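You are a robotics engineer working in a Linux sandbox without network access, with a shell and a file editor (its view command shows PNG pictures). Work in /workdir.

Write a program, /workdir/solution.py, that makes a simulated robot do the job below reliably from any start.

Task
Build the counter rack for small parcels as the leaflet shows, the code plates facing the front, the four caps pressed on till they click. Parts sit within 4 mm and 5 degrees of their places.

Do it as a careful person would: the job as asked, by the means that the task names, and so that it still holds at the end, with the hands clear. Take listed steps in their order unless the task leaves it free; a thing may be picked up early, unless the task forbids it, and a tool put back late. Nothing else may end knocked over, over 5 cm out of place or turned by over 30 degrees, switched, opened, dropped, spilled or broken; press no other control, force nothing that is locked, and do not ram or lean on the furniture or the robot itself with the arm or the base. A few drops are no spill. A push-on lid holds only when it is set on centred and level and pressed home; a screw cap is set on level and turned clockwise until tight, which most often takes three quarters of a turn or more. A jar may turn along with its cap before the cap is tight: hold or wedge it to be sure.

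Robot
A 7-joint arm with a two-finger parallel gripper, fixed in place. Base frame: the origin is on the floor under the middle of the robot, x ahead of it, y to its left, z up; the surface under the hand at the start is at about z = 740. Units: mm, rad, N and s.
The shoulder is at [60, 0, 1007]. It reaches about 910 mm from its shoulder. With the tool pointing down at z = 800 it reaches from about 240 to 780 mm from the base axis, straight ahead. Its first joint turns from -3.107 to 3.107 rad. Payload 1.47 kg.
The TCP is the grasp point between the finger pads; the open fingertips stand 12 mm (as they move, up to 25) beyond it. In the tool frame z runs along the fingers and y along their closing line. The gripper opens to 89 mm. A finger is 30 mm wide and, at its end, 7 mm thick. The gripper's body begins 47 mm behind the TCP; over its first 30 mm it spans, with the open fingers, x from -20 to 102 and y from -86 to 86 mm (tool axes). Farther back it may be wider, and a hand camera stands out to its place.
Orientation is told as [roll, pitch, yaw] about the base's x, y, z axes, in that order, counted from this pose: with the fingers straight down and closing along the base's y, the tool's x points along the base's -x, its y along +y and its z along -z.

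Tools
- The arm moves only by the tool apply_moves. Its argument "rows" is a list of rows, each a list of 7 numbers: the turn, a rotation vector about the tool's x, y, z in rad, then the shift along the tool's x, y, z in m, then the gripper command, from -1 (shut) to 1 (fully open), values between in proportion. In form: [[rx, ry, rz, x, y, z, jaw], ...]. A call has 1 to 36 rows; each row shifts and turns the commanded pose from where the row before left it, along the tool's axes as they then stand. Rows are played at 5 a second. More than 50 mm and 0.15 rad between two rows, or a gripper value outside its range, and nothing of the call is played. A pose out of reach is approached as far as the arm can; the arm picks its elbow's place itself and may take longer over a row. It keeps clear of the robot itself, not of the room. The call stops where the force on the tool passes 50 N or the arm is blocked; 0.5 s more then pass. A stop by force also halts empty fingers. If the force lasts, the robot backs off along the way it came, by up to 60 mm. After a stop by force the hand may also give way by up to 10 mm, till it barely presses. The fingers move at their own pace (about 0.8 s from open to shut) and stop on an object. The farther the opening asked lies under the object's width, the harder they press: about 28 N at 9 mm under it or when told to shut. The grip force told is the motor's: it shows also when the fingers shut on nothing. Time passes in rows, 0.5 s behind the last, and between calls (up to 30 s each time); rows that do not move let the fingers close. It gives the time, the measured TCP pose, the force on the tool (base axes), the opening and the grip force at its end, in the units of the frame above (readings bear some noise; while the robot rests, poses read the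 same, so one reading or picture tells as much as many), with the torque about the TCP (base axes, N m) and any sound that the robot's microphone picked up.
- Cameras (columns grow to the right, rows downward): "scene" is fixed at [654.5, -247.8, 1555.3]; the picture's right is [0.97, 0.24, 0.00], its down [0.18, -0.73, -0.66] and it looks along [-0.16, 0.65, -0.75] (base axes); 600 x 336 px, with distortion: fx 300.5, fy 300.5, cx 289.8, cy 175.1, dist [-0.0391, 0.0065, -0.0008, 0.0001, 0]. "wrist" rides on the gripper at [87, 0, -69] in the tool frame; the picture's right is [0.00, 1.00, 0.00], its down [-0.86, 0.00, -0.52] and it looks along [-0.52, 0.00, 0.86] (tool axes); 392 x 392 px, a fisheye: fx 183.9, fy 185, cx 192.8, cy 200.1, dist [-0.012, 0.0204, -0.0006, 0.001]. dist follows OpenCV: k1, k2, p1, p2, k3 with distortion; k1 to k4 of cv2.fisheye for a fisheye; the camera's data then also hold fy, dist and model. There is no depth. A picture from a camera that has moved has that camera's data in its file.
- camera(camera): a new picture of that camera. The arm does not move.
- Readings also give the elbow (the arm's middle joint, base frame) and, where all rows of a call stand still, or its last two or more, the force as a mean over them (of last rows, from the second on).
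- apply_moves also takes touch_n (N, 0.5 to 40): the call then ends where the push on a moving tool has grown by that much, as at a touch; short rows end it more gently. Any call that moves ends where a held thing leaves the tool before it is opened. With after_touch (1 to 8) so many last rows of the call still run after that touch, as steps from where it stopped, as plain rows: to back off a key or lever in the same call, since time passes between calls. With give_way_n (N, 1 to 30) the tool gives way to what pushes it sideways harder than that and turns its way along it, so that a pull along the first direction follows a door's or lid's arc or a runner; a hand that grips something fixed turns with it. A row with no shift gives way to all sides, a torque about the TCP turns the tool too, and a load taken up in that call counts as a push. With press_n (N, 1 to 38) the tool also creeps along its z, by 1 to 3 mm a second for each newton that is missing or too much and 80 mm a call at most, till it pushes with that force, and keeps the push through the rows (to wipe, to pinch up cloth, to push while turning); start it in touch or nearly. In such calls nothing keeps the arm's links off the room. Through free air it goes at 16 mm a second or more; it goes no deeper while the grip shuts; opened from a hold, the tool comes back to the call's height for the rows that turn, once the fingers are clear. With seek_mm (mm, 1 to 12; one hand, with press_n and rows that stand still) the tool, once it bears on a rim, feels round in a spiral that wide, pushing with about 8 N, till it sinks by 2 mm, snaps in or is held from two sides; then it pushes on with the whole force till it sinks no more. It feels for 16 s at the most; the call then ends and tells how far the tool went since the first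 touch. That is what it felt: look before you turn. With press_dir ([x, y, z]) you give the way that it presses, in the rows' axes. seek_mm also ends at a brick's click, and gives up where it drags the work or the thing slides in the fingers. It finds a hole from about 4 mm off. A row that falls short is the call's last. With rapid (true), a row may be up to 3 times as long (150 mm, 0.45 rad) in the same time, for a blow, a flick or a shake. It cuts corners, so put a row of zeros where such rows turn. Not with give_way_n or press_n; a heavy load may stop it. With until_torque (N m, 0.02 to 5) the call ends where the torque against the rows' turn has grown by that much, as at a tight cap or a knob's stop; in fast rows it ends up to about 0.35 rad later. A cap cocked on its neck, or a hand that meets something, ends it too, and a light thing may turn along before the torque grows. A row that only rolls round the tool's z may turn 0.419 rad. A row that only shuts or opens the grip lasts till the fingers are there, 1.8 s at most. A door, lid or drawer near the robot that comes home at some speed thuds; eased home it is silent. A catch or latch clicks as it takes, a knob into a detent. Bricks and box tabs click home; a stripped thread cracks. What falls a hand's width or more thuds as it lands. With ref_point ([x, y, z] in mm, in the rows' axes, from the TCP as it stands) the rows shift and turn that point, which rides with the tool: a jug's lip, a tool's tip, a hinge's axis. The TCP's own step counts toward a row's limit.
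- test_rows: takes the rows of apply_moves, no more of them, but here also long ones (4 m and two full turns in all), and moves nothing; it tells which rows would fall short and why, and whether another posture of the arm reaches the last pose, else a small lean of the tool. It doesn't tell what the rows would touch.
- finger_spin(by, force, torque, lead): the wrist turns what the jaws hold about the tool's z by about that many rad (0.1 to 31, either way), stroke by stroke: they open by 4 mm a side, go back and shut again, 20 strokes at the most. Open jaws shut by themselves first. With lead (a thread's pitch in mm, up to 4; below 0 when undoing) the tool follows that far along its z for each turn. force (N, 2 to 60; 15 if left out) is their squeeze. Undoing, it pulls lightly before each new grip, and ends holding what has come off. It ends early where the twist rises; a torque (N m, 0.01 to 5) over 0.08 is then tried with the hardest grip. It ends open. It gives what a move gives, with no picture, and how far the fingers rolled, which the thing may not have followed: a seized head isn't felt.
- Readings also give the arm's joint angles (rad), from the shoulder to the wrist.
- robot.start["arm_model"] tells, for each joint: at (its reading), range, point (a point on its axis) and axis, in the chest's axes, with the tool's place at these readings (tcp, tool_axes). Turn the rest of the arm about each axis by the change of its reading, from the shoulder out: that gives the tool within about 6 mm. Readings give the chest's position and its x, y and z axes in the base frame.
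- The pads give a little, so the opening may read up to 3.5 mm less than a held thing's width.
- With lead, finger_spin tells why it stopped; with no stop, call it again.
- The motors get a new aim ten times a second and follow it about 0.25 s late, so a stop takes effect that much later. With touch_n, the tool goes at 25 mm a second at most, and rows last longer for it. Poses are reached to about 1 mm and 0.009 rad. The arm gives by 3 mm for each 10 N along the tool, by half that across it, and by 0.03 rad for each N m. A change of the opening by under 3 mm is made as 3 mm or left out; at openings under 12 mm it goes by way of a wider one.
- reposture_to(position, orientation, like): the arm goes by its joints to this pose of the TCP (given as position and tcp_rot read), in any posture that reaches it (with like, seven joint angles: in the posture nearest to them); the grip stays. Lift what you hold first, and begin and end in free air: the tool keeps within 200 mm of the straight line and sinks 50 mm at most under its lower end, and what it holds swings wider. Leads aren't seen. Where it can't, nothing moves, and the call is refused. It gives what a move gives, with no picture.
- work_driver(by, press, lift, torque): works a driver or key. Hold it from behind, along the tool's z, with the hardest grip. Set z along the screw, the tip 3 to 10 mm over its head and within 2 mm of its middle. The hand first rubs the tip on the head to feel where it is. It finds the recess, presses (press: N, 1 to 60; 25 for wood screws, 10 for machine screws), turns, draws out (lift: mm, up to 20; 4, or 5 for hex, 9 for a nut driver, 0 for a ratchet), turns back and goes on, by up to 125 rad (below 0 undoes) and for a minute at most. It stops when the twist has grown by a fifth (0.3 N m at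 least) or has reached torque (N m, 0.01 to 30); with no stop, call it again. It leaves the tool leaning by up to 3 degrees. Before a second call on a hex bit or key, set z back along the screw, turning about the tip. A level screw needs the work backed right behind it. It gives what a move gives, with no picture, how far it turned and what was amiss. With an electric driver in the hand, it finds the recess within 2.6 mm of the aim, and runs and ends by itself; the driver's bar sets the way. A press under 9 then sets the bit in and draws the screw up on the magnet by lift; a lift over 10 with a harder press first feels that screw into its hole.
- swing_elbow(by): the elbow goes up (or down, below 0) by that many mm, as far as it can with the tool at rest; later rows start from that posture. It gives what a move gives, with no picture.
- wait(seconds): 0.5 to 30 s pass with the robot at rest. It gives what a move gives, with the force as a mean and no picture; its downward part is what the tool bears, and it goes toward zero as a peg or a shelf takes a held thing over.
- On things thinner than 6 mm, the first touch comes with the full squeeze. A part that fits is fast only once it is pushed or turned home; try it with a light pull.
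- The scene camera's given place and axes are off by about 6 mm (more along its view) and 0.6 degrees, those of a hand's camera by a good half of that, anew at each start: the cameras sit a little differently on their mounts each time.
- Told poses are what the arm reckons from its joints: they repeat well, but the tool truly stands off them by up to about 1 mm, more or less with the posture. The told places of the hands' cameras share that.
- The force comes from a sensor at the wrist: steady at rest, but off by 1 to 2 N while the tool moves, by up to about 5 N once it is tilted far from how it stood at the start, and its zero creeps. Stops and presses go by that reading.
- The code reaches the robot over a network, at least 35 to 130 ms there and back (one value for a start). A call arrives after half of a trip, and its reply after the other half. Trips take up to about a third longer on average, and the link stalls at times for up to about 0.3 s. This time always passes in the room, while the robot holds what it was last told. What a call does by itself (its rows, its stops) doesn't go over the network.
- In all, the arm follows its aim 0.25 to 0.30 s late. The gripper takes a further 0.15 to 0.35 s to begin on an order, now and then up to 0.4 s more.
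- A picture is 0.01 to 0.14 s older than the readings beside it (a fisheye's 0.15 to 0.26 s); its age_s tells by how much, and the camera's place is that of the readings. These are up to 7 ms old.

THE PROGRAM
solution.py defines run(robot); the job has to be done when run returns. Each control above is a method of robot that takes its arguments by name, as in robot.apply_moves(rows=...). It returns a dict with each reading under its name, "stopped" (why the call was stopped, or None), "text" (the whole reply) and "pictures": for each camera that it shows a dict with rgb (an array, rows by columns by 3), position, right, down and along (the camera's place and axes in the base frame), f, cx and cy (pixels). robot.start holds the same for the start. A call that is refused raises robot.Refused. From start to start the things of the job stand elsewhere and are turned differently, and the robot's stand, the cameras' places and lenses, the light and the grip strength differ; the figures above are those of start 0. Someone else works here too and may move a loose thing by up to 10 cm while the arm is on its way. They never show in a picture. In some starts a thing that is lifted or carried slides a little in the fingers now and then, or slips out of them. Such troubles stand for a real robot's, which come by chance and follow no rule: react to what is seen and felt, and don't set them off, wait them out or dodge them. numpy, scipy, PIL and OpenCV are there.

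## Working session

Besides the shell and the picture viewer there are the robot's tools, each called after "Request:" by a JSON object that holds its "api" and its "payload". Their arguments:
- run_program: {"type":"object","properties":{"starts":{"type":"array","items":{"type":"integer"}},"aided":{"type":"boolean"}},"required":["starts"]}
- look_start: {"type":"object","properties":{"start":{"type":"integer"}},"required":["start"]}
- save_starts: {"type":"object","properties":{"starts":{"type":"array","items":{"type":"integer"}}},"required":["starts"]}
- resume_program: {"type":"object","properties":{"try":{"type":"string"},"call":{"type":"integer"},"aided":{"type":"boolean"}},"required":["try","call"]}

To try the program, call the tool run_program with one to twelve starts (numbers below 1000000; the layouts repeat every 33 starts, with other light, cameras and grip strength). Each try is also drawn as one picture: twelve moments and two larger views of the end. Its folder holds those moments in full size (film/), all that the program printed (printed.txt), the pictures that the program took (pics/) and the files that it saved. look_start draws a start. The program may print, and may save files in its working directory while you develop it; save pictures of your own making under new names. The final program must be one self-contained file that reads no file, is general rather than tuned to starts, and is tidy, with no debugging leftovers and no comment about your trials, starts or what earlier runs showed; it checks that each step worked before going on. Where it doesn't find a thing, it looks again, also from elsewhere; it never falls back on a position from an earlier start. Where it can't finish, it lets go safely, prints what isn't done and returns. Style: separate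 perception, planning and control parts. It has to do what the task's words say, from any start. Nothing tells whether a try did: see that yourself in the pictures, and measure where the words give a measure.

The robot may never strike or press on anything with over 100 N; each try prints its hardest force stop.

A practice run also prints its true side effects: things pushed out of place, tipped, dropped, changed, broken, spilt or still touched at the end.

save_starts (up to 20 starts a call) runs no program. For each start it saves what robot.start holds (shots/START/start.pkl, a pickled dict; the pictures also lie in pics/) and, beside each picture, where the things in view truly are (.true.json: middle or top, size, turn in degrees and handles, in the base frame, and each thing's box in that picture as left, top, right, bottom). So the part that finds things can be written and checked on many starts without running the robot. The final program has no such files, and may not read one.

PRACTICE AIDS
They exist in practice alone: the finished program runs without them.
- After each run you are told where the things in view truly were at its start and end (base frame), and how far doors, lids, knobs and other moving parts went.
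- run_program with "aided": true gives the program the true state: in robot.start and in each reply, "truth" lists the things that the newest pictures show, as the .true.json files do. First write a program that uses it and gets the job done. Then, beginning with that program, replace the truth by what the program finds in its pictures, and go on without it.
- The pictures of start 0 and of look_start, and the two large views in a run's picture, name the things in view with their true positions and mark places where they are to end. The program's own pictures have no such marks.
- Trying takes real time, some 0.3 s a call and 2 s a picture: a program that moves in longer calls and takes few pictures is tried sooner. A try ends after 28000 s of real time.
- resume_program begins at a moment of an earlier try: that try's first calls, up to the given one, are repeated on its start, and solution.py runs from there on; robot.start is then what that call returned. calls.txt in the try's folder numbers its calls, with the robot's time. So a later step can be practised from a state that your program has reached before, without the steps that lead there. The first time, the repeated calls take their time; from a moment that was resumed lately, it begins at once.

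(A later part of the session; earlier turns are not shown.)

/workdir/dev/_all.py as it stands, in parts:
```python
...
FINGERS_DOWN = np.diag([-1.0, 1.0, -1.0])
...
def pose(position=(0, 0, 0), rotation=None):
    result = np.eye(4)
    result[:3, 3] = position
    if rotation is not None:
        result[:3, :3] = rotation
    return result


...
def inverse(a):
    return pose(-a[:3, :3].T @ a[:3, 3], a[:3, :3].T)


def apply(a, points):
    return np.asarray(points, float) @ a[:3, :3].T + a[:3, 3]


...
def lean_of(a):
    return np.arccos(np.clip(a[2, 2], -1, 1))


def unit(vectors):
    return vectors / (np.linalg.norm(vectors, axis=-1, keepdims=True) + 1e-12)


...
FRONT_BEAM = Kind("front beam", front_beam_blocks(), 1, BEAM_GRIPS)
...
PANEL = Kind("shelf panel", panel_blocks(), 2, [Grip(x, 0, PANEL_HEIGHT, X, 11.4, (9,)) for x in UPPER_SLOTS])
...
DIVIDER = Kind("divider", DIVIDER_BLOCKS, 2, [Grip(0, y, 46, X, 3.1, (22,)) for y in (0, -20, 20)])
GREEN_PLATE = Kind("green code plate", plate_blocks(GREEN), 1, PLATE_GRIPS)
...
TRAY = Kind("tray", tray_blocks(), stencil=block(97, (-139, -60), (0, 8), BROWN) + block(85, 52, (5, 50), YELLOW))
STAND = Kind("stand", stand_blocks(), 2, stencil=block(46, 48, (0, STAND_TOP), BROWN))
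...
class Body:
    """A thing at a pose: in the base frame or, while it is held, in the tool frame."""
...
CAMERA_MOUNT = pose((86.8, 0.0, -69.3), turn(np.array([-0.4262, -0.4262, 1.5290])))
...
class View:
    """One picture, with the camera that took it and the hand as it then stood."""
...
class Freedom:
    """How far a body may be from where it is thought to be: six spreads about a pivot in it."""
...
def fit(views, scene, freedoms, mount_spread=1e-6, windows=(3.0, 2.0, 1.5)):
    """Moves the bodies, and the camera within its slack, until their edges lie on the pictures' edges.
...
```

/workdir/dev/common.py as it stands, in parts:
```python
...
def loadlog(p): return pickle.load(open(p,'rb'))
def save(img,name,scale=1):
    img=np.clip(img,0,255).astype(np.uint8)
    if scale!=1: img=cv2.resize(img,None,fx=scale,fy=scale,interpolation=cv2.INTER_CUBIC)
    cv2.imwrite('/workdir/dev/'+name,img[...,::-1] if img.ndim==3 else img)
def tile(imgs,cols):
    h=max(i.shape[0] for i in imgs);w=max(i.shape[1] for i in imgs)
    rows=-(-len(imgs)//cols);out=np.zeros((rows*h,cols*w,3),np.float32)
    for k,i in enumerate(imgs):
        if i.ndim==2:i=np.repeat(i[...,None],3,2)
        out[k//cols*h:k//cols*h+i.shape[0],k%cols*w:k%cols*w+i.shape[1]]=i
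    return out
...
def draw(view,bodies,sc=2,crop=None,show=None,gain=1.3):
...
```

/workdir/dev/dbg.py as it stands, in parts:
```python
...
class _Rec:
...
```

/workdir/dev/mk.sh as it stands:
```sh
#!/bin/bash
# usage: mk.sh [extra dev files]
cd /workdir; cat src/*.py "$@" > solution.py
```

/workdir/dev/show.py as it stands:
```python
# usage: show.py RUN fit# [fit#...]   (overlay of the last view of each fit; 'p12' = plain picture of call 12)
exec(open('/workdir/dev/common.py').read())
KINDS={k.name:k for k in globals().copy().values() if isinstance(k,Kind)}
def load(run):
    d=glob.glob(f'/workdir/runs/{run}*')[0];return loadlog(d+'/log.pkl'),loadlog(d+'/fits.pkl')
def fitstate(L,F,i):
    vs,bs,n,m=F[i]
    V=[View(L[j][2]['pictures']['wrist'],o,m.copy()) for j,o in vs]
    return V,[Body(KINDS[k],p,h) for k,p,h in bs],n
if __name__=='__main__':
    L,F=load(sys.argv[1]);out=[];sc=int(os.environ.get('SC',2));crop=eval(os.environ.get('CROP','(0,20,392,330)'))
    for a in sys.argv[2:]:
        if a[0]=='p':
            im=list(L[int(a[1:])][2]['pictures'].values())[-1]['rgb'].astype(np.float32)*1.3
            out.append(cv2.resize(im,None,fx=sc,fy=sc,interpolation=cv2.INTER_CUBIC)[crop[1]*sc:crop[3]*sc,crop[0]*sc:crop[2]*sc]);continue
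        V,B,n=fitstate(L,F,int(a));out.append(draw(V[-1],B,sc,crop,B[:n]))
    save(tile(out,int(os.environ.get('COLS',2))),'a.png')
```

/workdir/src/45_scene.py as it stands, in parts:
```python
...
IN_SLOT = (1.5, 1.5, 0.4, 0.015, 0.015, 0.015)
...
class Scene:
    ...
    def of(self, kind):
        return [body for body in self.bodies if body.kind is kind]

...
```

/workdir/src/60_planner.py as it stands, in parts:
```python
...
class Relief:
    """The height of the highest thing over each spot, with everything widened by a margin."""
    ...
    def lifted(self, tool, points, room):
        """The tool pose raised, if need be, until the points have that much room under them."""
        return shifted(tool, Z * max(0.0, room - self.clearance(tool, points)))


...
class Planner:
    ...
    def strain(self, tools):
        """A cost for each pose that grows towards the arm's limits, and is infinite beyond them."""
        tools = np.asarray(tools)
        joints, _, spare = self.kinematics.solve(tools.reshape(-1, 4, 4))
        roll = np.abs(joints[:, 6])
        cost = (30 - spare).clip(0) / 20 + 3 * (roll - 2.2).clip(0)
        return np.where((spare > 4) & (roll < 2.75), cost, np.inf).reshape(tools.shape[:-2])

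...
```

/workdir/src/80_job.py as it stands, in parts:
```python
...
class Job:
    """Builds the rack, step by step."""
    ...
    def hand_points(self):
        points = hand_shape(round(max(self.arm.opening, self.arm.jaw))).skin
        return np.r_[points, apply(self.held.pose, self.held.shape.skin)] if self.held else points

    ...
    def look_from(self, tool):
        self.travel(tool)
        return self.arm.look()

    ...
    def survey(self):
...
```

```bash
cd /workdir; tail -n +16 runs/012_start0/log.txt | sed 's/stop: stopped in row/R/; s/the force on the tool changed by as much as was asked; the commanded pos*//' | cut -c1-200
```

```text
[ 22    68]   fit#0 green code plate 0.76 (-0.0 0.5 0.0 | -0.1 0.1 -0.0);
[ 24    71]   follow {'step': 5, 'touch_n': 5} stop: None left (0.5 -0.2 -0.1 | 0.0 -0.2 0.0) F [ 0.2 -0.2  0.1] w 25.7 
[ 26    74] TOOK green code plate tilt 0 depth 17 open 26 w 3.9 F [ 0.  -0.2 -0.2] q [ 0.8 -1.6]
[ 28    78]   fit#1 base 0.79 (0.2 0.8 0.2 | -0.0 -0.0 -0.1);
[ 28    78]   fit#2 green code plate* 0.71 (-1.0 0.1 0.5 | -0.0 -1.6 0.0);
[ 30    80]   fit#3 base 0.82 (0.2 -0.2 0.1 | -0.1 -0.0 0.0);
[ 30    80]   fit#4 green code plate* 0.60 (-0.2 0.1 0.5 | -0.0 0.1 0.0);
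[ 32    84]   follow {'step': 4, 'touch_n': 3} R 6:  left (-0.7 -0.5 -6.3 | -0.0 0.1 -0.3) F [ 0.5 -0.2  0.9] w 3.9 
[ 32    84] LOWER green code plate True height -0.7 z in base 15.3 q [ 0.9 -1.1] 
[ 35    88]   fit#5 green code plate 0.45 (-0.6 0.6 -0.1 | -0.1 -0.1 -0.2); base 0.82 (-0.1 -0.0 -0.2 | -0.0 -0.0 0.0);
[ 35    88] SEATED green code plate (0.3 0.1 -0.6 | 0.0 -0.0 0.0)
[ 37    92]   fit#6 divider 0.67 (0.5 1.1 -0.0 | -0.2 0.1 0.2);
[ 39    96]   follow {'step': 5, 'touch_n': 5} stop: None left (0.0 0.1 0.2 | -0.0 0.0 0.2) F [-0.5  0.1  0. ] w 26.1 
[ 41    99] TOOK divider tilt 0 depth 22 open 25 w 2.7 F [ 0.1  0.1 -0.1] q [ 0.5 -0.1]
[ 43   103]   fit#7 base 0.80 (0.2 -0.3 0.4 | 0.0 0.0 0.1);
[ 43   103]   fit#8 divider* 0.64 (1.4 -0.1 -0.5 | -0.0 0.2 -0.1);
[ 45   105]   fit#9 base 0.80 (0.0 -0.1 0.1 | 0.0 0.0 -0.0);
[ 45   105]   fit#10 divider* 0.57 (3.6 -0.1 -0.3 | -0.0 1.0 -0.1);
[ 47   108]   follow {'step': 4, 'touch_n': 3} R 3:  left (0.3 -0.1 -17.6 | -0.1 0.2 -0.2) F [-0.1  0.1  0.3] w 2.7 
[ 48   110]   follow {'step': 2, 'touch_n': 12} R 9:  left (2.1 -0.2 -11.8 | 0.1 -0.4 0.2) F [-0.7 -0.3  1.3] w 2.7 
[ 48   110] LOWER divider False height 4.8 z in base 20.7 q [0.5 0.4] 
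[ 50   112]   fit#11 base 0.80 (-0.0 -0.1 -0.0 | 0.0 -0.0 0.0);
[ 50   112]   fit#12 divider* 0.56 (0.9 -0.1 -0.2 | -0.0 1.1 -0.1);
[ 52   115]   follow {'step': 4, 'touch_n': 3} R 5:  left (0.2 -0.1 -12.4 | -0.1 -0.1 0.3) F [-0.5  0.   1. ] w 2.7 
[ 53   117]   follow {'step': 2, 'touch_n': 12} R 6:  left (0.5 0.0 -12.1 | -0.2 0.5 -0.1) F [-0.2 -0.6  0.8] w 2.7 
[ 53   117] LOWER divider False height 5.0 z in base 21.1 q [0.5 0.4] 
[ 55   118]   fit#13 base 0.81 (0.1 0.2 -0.1 | 0.0 0.0 -0.0);
[ 55   118]   fit#14 divider* 0.54 (0.4 -0.1 -0.5 | -0.0 0.4 -0.1);
[ 57   122]   follow {'step': 4, 'touch_n': 3} R 5:  left (-0.3 -0.8 -13.3 | 0.2 -0.3 -0.2) F [-1.7  2.1 -0.3] w 2.7 
[ 58   124]   follow {'step': 2, 'touch_n': 12} R 6:  left (-1.1 -0.8 -12.6 | 0.2 0.3 -0.2) F [-2.2  1.8  0.8] w 2.7 
[ 58   124] LOWER divider False height 5.6 z in base 21.7 q [0.5 0.4] 
[ 60   125]   fit#15 base 0.79 (-0.1 0.0 0.0 | 0.0 -0.0 0.0);
[ 60   125]   fit#16 divider* 0.64 (2.5 0.0 1.1 | 0.0 0.1 0.0);
[ 62   128]   follow {'step': 4, 'touch_n': 3} R 5:  left (-0.7 0.8 -11.8 | -0.1 -0.1 0.1) F [ 0.  -0.6  0.6] w 2.7 
[ 63   130]   follow {'step': 2, 'touch_n': 12} R 5:  left (0.2 0.7 -12.1 | -0.1 0.1 0.1) F [-0.5 -1.2  1.3] w 2.7 
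[ 63   130] LOWER divider False height 5.0 z in base 21.0 q [0.5 0.4] 
[ 65   131]   fit#17 base 0.82 (0.1 0.0 -0.0 | 0.0 -0.0 -0.0);
[ 65   131]   fit#18 divider* 0.52 (-1.6 -0.1 -1.1 | -0.0 1.0 -0.1);
[ 67   135]   follow {'step': 4, 'touch_n': 3} R 4:  left (-0.5 0.0 -14.2 | -0.1 -0.3 0.1) F [-0.2 -0.3  0.7] w 2.7 
[ 68   136]   follow {'step': 2, 'touch_n': 12} R 6:  left (-0.8 -0.4 -13.9 | 0.1 0.0 -0.0) F [-0.4 -1.1  1.4] w 2.7 
[ 68   136] LOWER divider False height 7.0 z in base 22.9 q [0.5 0.4] 
[ 70   138]   fit#19 base 0.79 (0.1 0.0 0.1 | 0.0 0.0 -0.0);
[ 70   138]   fit#20 divider* 0.54 (-0.0 -0.1 -0.0 | -0.0 0.1 -0.1);
[ 72   141]   follow {'step': 4, 'touch_n': 3} R 4:  left (-0.8 -0.4 -13.8 | 0.1 0.0 -0.0) F [-0.1 -0.4  0.5] w 2.7 
[ 73   142]   follow {'step': 2, 'touch_n': 12} R 5:  left (-0.8 0.2 -13.5 | 0.2 0.1 -0.2) F [-0.7 -0.3  1.4] w 2.7 
[ 73   142] LOWER divider False height 6.5 z in base 22.6 q [0.5 0.4] 
[ 74   144] TROUBLE the divider does not go into its place
Traceback (most recent call last):
  File "solution.py", line 1418, in run
    try: _run(rec)
         ~~~~^^^^^
  File "solution.py", line 1359, in run
    Job(robot).run()
    ~~~~~~~~~~~~~~^^
  File "solution.py", line 1354, in run
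    self.put(step)
    ~~~~~~~~^^^^^^
  File "solution.py", line 1320, in put
    raise Trouble(f"the {part.kind.name} does not go into its place")
<run_path>.Trouble: the divider does not go into its place
```

```bash
cd /workdir; SC=3 COLS=3 CROP="(110,60,280,330)" python dev/show.py 012 6 8 10 12 p74 20; python - <<'EOF'
import pickle
L=pickle.load(open('/workdir/runs/012_start0/log.pkl','rb'))
for i in (39,40,47,48,53,58,63,68,73): print(i,L[i][2]['position'],L[i][2]['ft_torque'])
EOF
```

```text
39 [629.8, 276.6, 793.8] [-0.01, -0.08, 0.01]
40 [629.8, 276.6, 793.8] [-0.01, -0.04, 0.01]
47 [430.8, 449.5, 815.1] [-0.01, 0.0, 0.0]
48 [432.0, 450.7, 809.3] [0.01, -0.02, 0.01]
53 [430.4, 449.1, 809.4] [0.05, 0.02, 0.0]
58 [429.5, 447.8, 809.5] [0.09, 0.03, -0.01]
63 [427.8, 447.8, 810.0] [-0.01, -0.05, 0.01]
68 [430.0, 449.4, 810.8] [0.02, -0.04, -0.01]
73 [428.3, 446.8, 810.6] [-0.01, 0.0, -0.01]Traceback (most recent call last):
  File "/workdir/dev/show.py", line 14, in <module>
    im=list(L[int(a[1:])][2]['pictures'].values())[-1]['rgb'].astype(np.float32)*1.3
       ~~~~~~~~~~~~~~~~~~~~~~~~~~~~~~~~~~~~~~~~~~~^^^^
IndexError: list index out of range
```

View /workdir/dev/a.png

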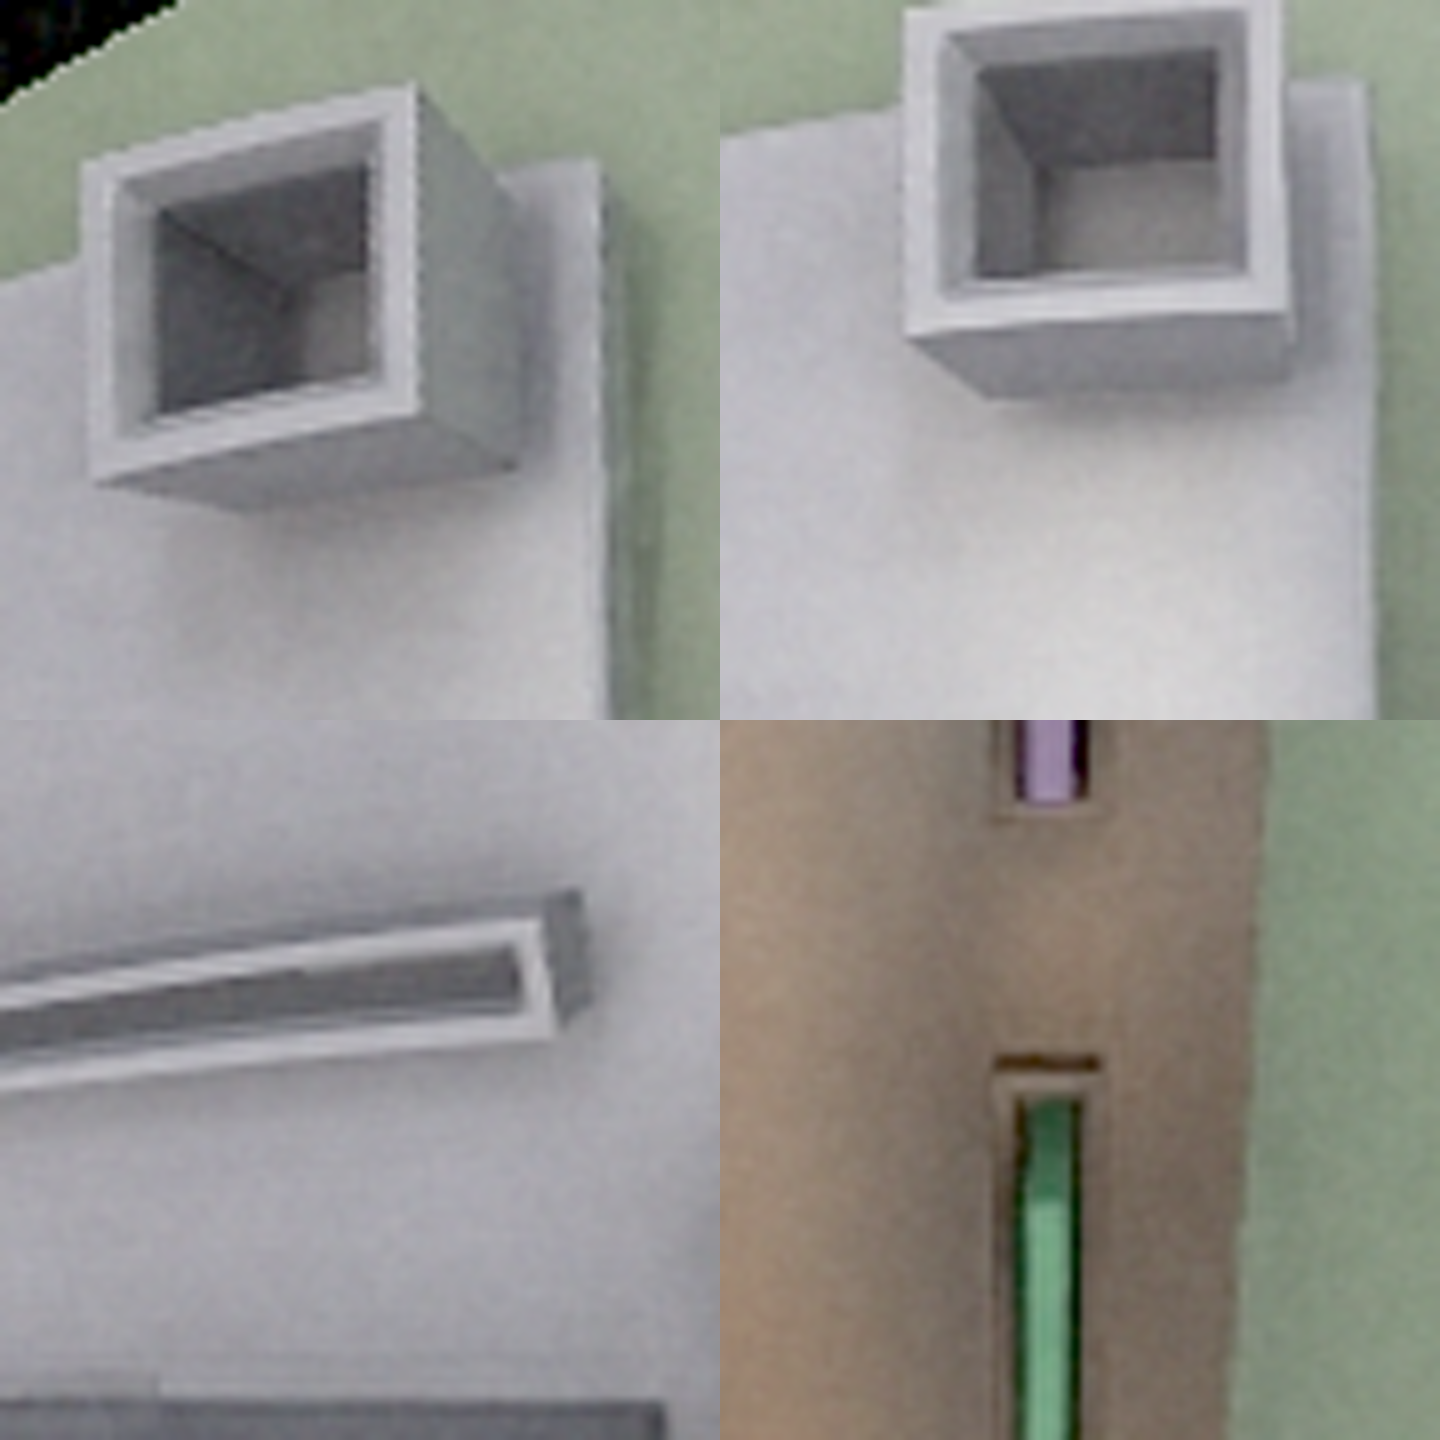

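```bash
cd /workdir; SC=3 COLS=4 CROP="(120,60,270,330)" python dev/show.py 012 p43 8 p45 10 p50 12 16 20
```

```text
(no output)
```

View /workdir/dev/a.png

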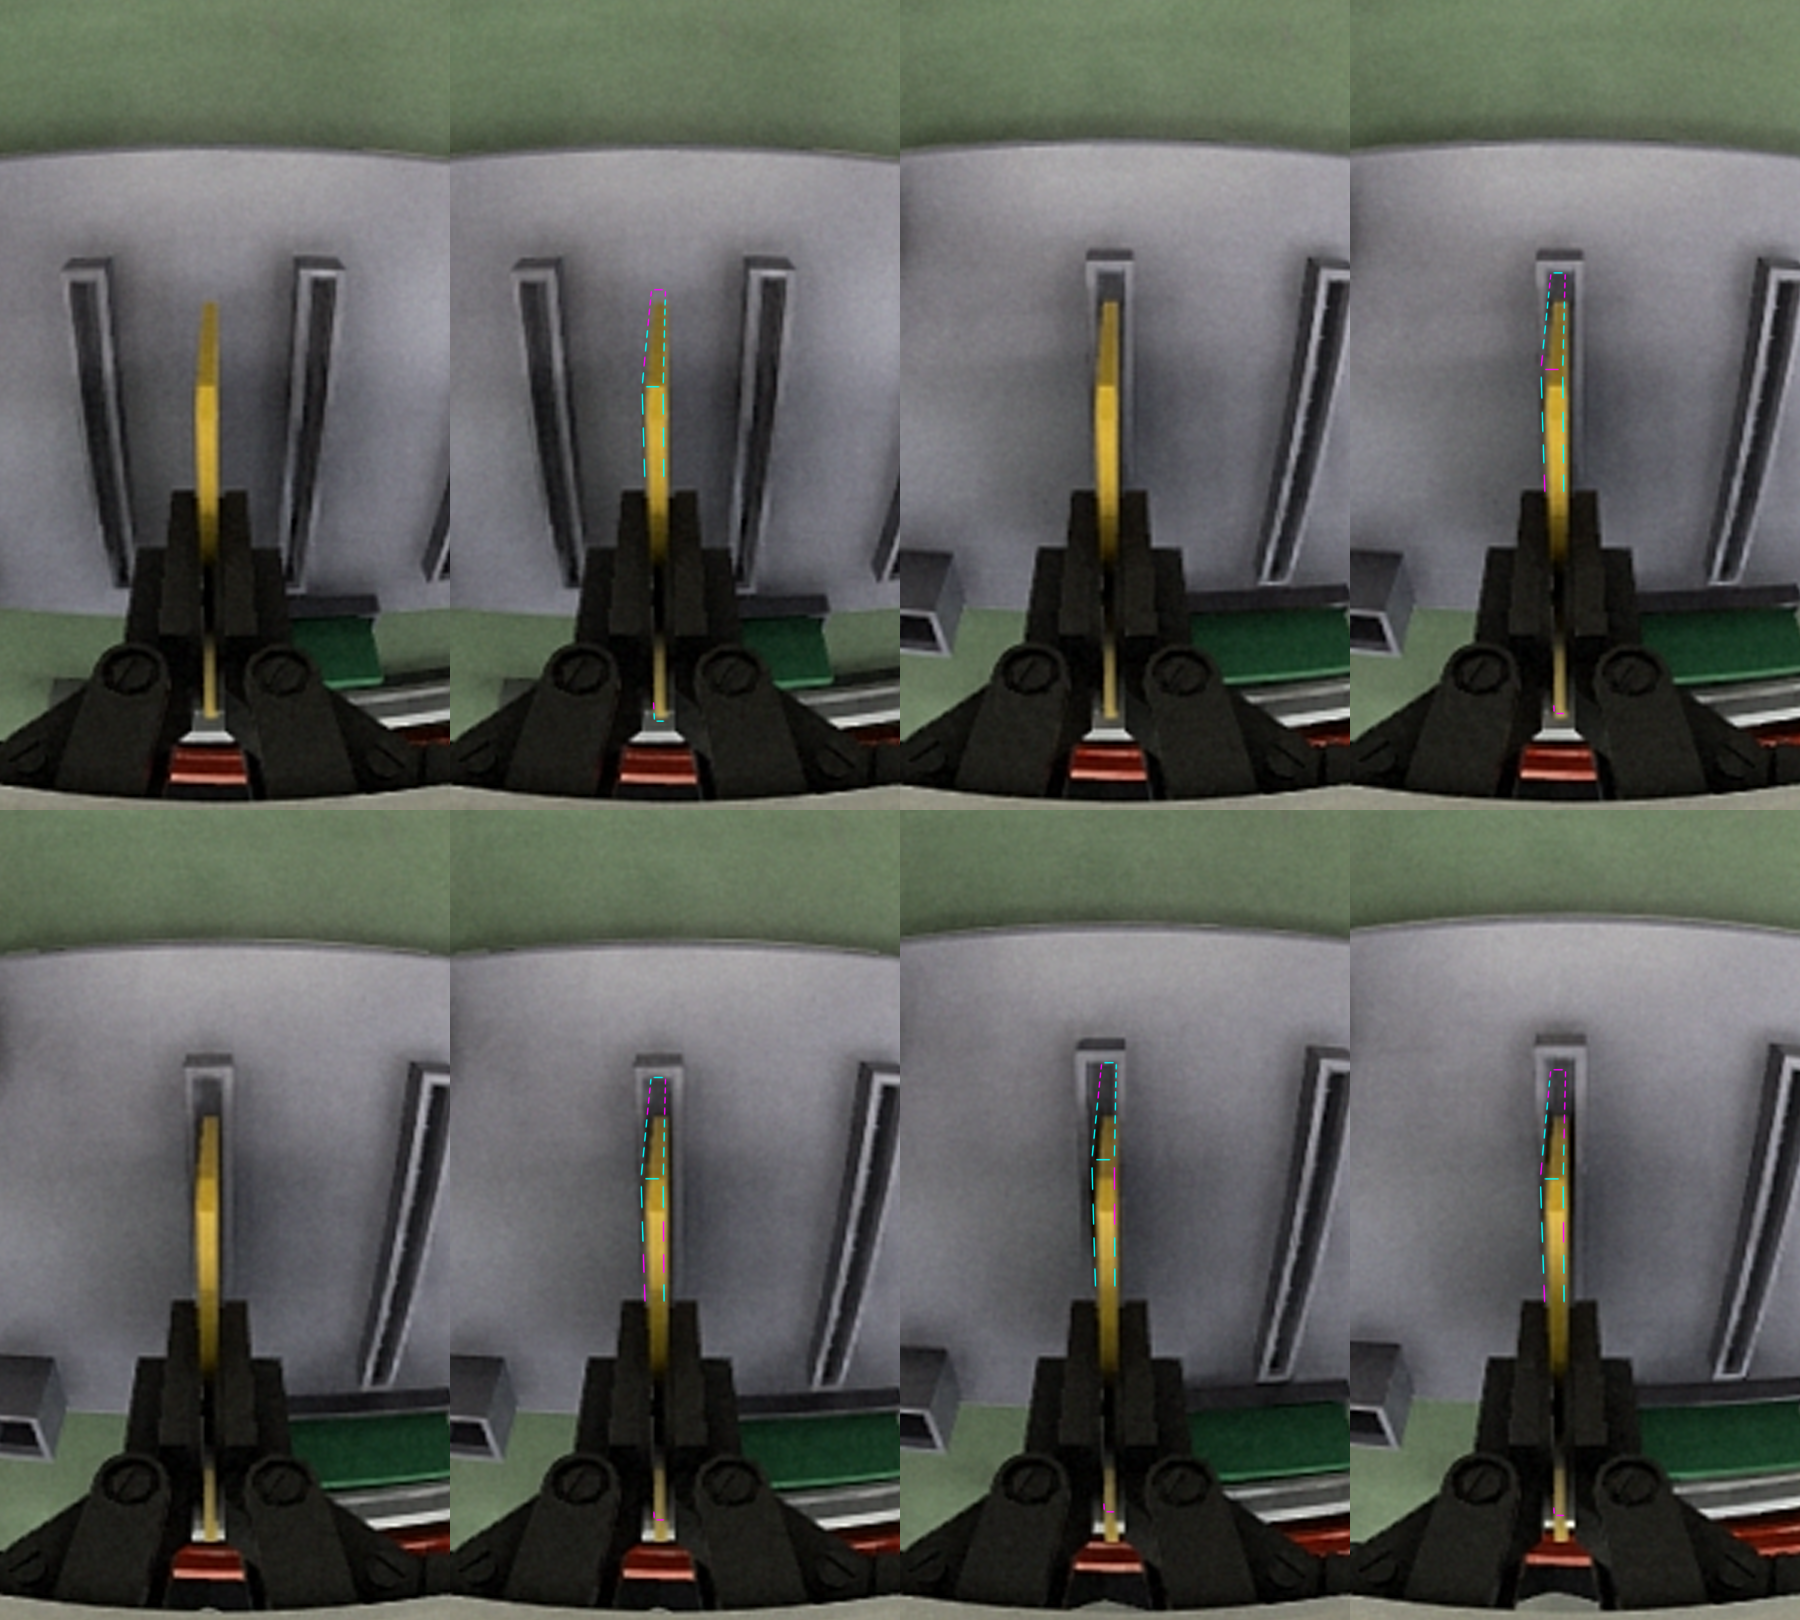

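```bash
cd /workdir; cat > solution.py <<'EOF'
EOF
cat > dev/e7.py <<'EOF'
def run(robot):
    _G['rec']=rec=_Rec(robot);job=Job(rec);job.survey();arm=job.arm;sc=job.scene
    def view(target,frm,up=-Z):
        along=unit(target-frm);right=unit(np.cross(-Z,along) if abs(along[2])<.99 else X);down=np.cross(along,right)
        # camera 'down' points to the fingers: they must be above, so turn the picture over
        best=None
        for s in(1,-1):
            cam=pose(frm,np.array([s*right,s*down,along]).T);t=cam@inverse(CAMERA_MOUNT)
            c=job.planner.strain([t])[0]+lean_of(t@pose(rotation=FINGERS_DOWN))
            if best is None or c<best[0]:best=(c,t)
        t=Relief(sc.bodies,12).lifted(best[1],job.hand_points(),12)
        try: job.look_from(t);print(len(rec.log)-1,'ok',round(t[2,3]-best[1][2,3]))
        except Trouble as e: print('no',e,best[0])
    tray=sc.of(TRAY)[0].pose
    for tg,fr in(((-80,0,28),(-170,0,110)),((80,0,28),(170,0,110)),((-52,-115,25),(-52,-200,100)),((0,-115,25),(0,-240,140))):
        view(apply(tray,tg),apply(tray,fr))
    st=sc.of(STAND)[0].pose
    for tg,fr in(((0,0,110),(0,-140,220)),((0,0,110),(130,-60,220))):
        view(apply(st,tg),apply(st,fr))
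    p=sc.of(PANEL)[0].pose
    for tg,fr in(((-112,0,0),(-190,0,80)),((0,-55,0),(0,-130,80)),((0,55,0),(0,130,80)),((112,0,0),(190,0,80))):
        view(apply(p,tg),apply(p,fr))
    for k in(FRONT_BEAM,):
        p=sc.of(k)[0].pose
        for tg,fr in(((0,-10,8),(0,-70,100)),((125,0,10),(140,-20,120))):
            view(apply(p,tg),apply(p,fr))
    _pickle.dump(rec.log,open('log.pkl','wb'));_pickle.dump(([(b.kind.name,b.pose,b.held) for b in sc.bodies],arm.mount),open('scene.pkl','wb'))
EOF
dev/mk.sh dev/dbg.py dev/e7.py
```

```text
(no output)
```

Request:
{"api": "run_program", "payload": {"starts": [0]}}

```text
start 0: the program ran to its end; ended at 127 s after 39 calls; force stops 0; side effects: none; picture: runs/013_start0/film.png
truly, at the start (base frame, mm): rack base middle [470.0, 412.0, 762.0], turned -47.0 degrees; rack post middle [343.0, 644.0, 833.0], turned -45.0 degrees; rack post middle [380.0, 607.0, 833.0], turned -45.0 degrees; rack post middle [303.0, 605.0, 833.0], turned -45.0 degrees; rack post middle [340.0, 568.0, 833.0], turned -45.0 degrees; front beam middle [316.0, 242.0, 753.0], turned -51.0 degrees; rear beam middle [371.0, 281.0, 753.0], turned -44.0 degrees; shelf panel middle [178.0, 525.0, 764.0], turned 45.0 degrees; wire back middle [282.0, 821.0, 766.0], turned 61.0 degrees; shelf divider middle [628.0, 277.0, 768.0], turned -45.0 degrees; shelf divider middle [656.0, 249.0, 768.0], turned -45.0 degrees; shelf divider middle [684.0, 221.0, 768.0], turned -45.0 degrees; shelf divider middle [713.0, 192.0, 768.0], turned -45.0 degrees; shelf divider middle [741.0, 164.0, 768.0], turned -45.0 degrees; code plate middle [566.0, 176.0, 763.0], turned -45.0 degrees; code plate middle [640.0, 103.0, 763.0], turned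 -45.0 degrees
truly, at the end (base frame, mm): rack base middle [470.0, 412.0, 762.0], turned -47.0 degrees; rack post middle [343.0, 644.0, 833.0], turned -45.0 degrees; rack post middle [380.0, 607.0, 833.0], turned -45.0 degrees; rack post middle [303.0, 605.0, 833.0], turned -45.0 degrees; rack post middle [340.0, 568.0, 833.0], turned -45.0 degrees; front beam middle [316.0, 242.0, 753.0], turned -51.0 degrees; rear beam middle [371.0, 281.0, 753.0], turned -44.0 degrees; shelf panel middle [178.0, 525.0, 764.0], turned 45.0 degrees; wire back middle [282.0, 821.0, 766.0], turned 61.0 degrees; shelf divider middle [628.0, 277.0, 768.0], turned -45.0 degrees; shelf divider middle [656.0, 249.0, 768.0], turned -45.0 degrees; shelf divider middle [684.0, 221.0, 768.0], turned -45.0 degrees; shelf divider middle [713.0, 192.0, 768.0], turned -45.0 degrees; shelf divider middle [741.0, 164.0, 768.0], turned -45.0 degrees; code plate middle [566.0, 176.0, 763.0], turned -45.0 degrees; code plate middle [640.0, 103.0, 763.0], turned -45.0 degrees
22 ok 11
no no free way inf
25 ok 0
27 ok 0
no no free way inf
no no free way inf
30 ok 4
33 ok 17
35 ok 16
37 ok 124
no no free way inf
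39 ok 28
```

```bash
cd /workdir; cat > dev/z2.py <<'EOF'
exec(open('/workdir/dev/show.py').read().split("if __name__")[0])
L=loadlog('runs/013_start0/log.pkl');bs,m=loadlog('runs/013_start0/scene.pkl');B=[Body(KINDS[k],p,h) for k,p,h in bs]
out=[]
for i,ks in((22,[DIVIDER]),(25,[GREEN_PLATE]),(30,[PANEL]),(33,[PANEL]),(35,[PANEL]),(39,[FRONT_BEAM])):
    v=View(L[i][2]['pictures']['wrist'],89,m)
    for b in B:
        if b.kind in ks: fit([v],B,[Freedom(b,IN_SLOT)])
    out.append(draw(v,B,2,(50,60,350,290),[b for b in B if b.kind in ks]))
save(tile(out,3),'a.png')
EOF
python dev/z2.py
```

```text
(no output)
```

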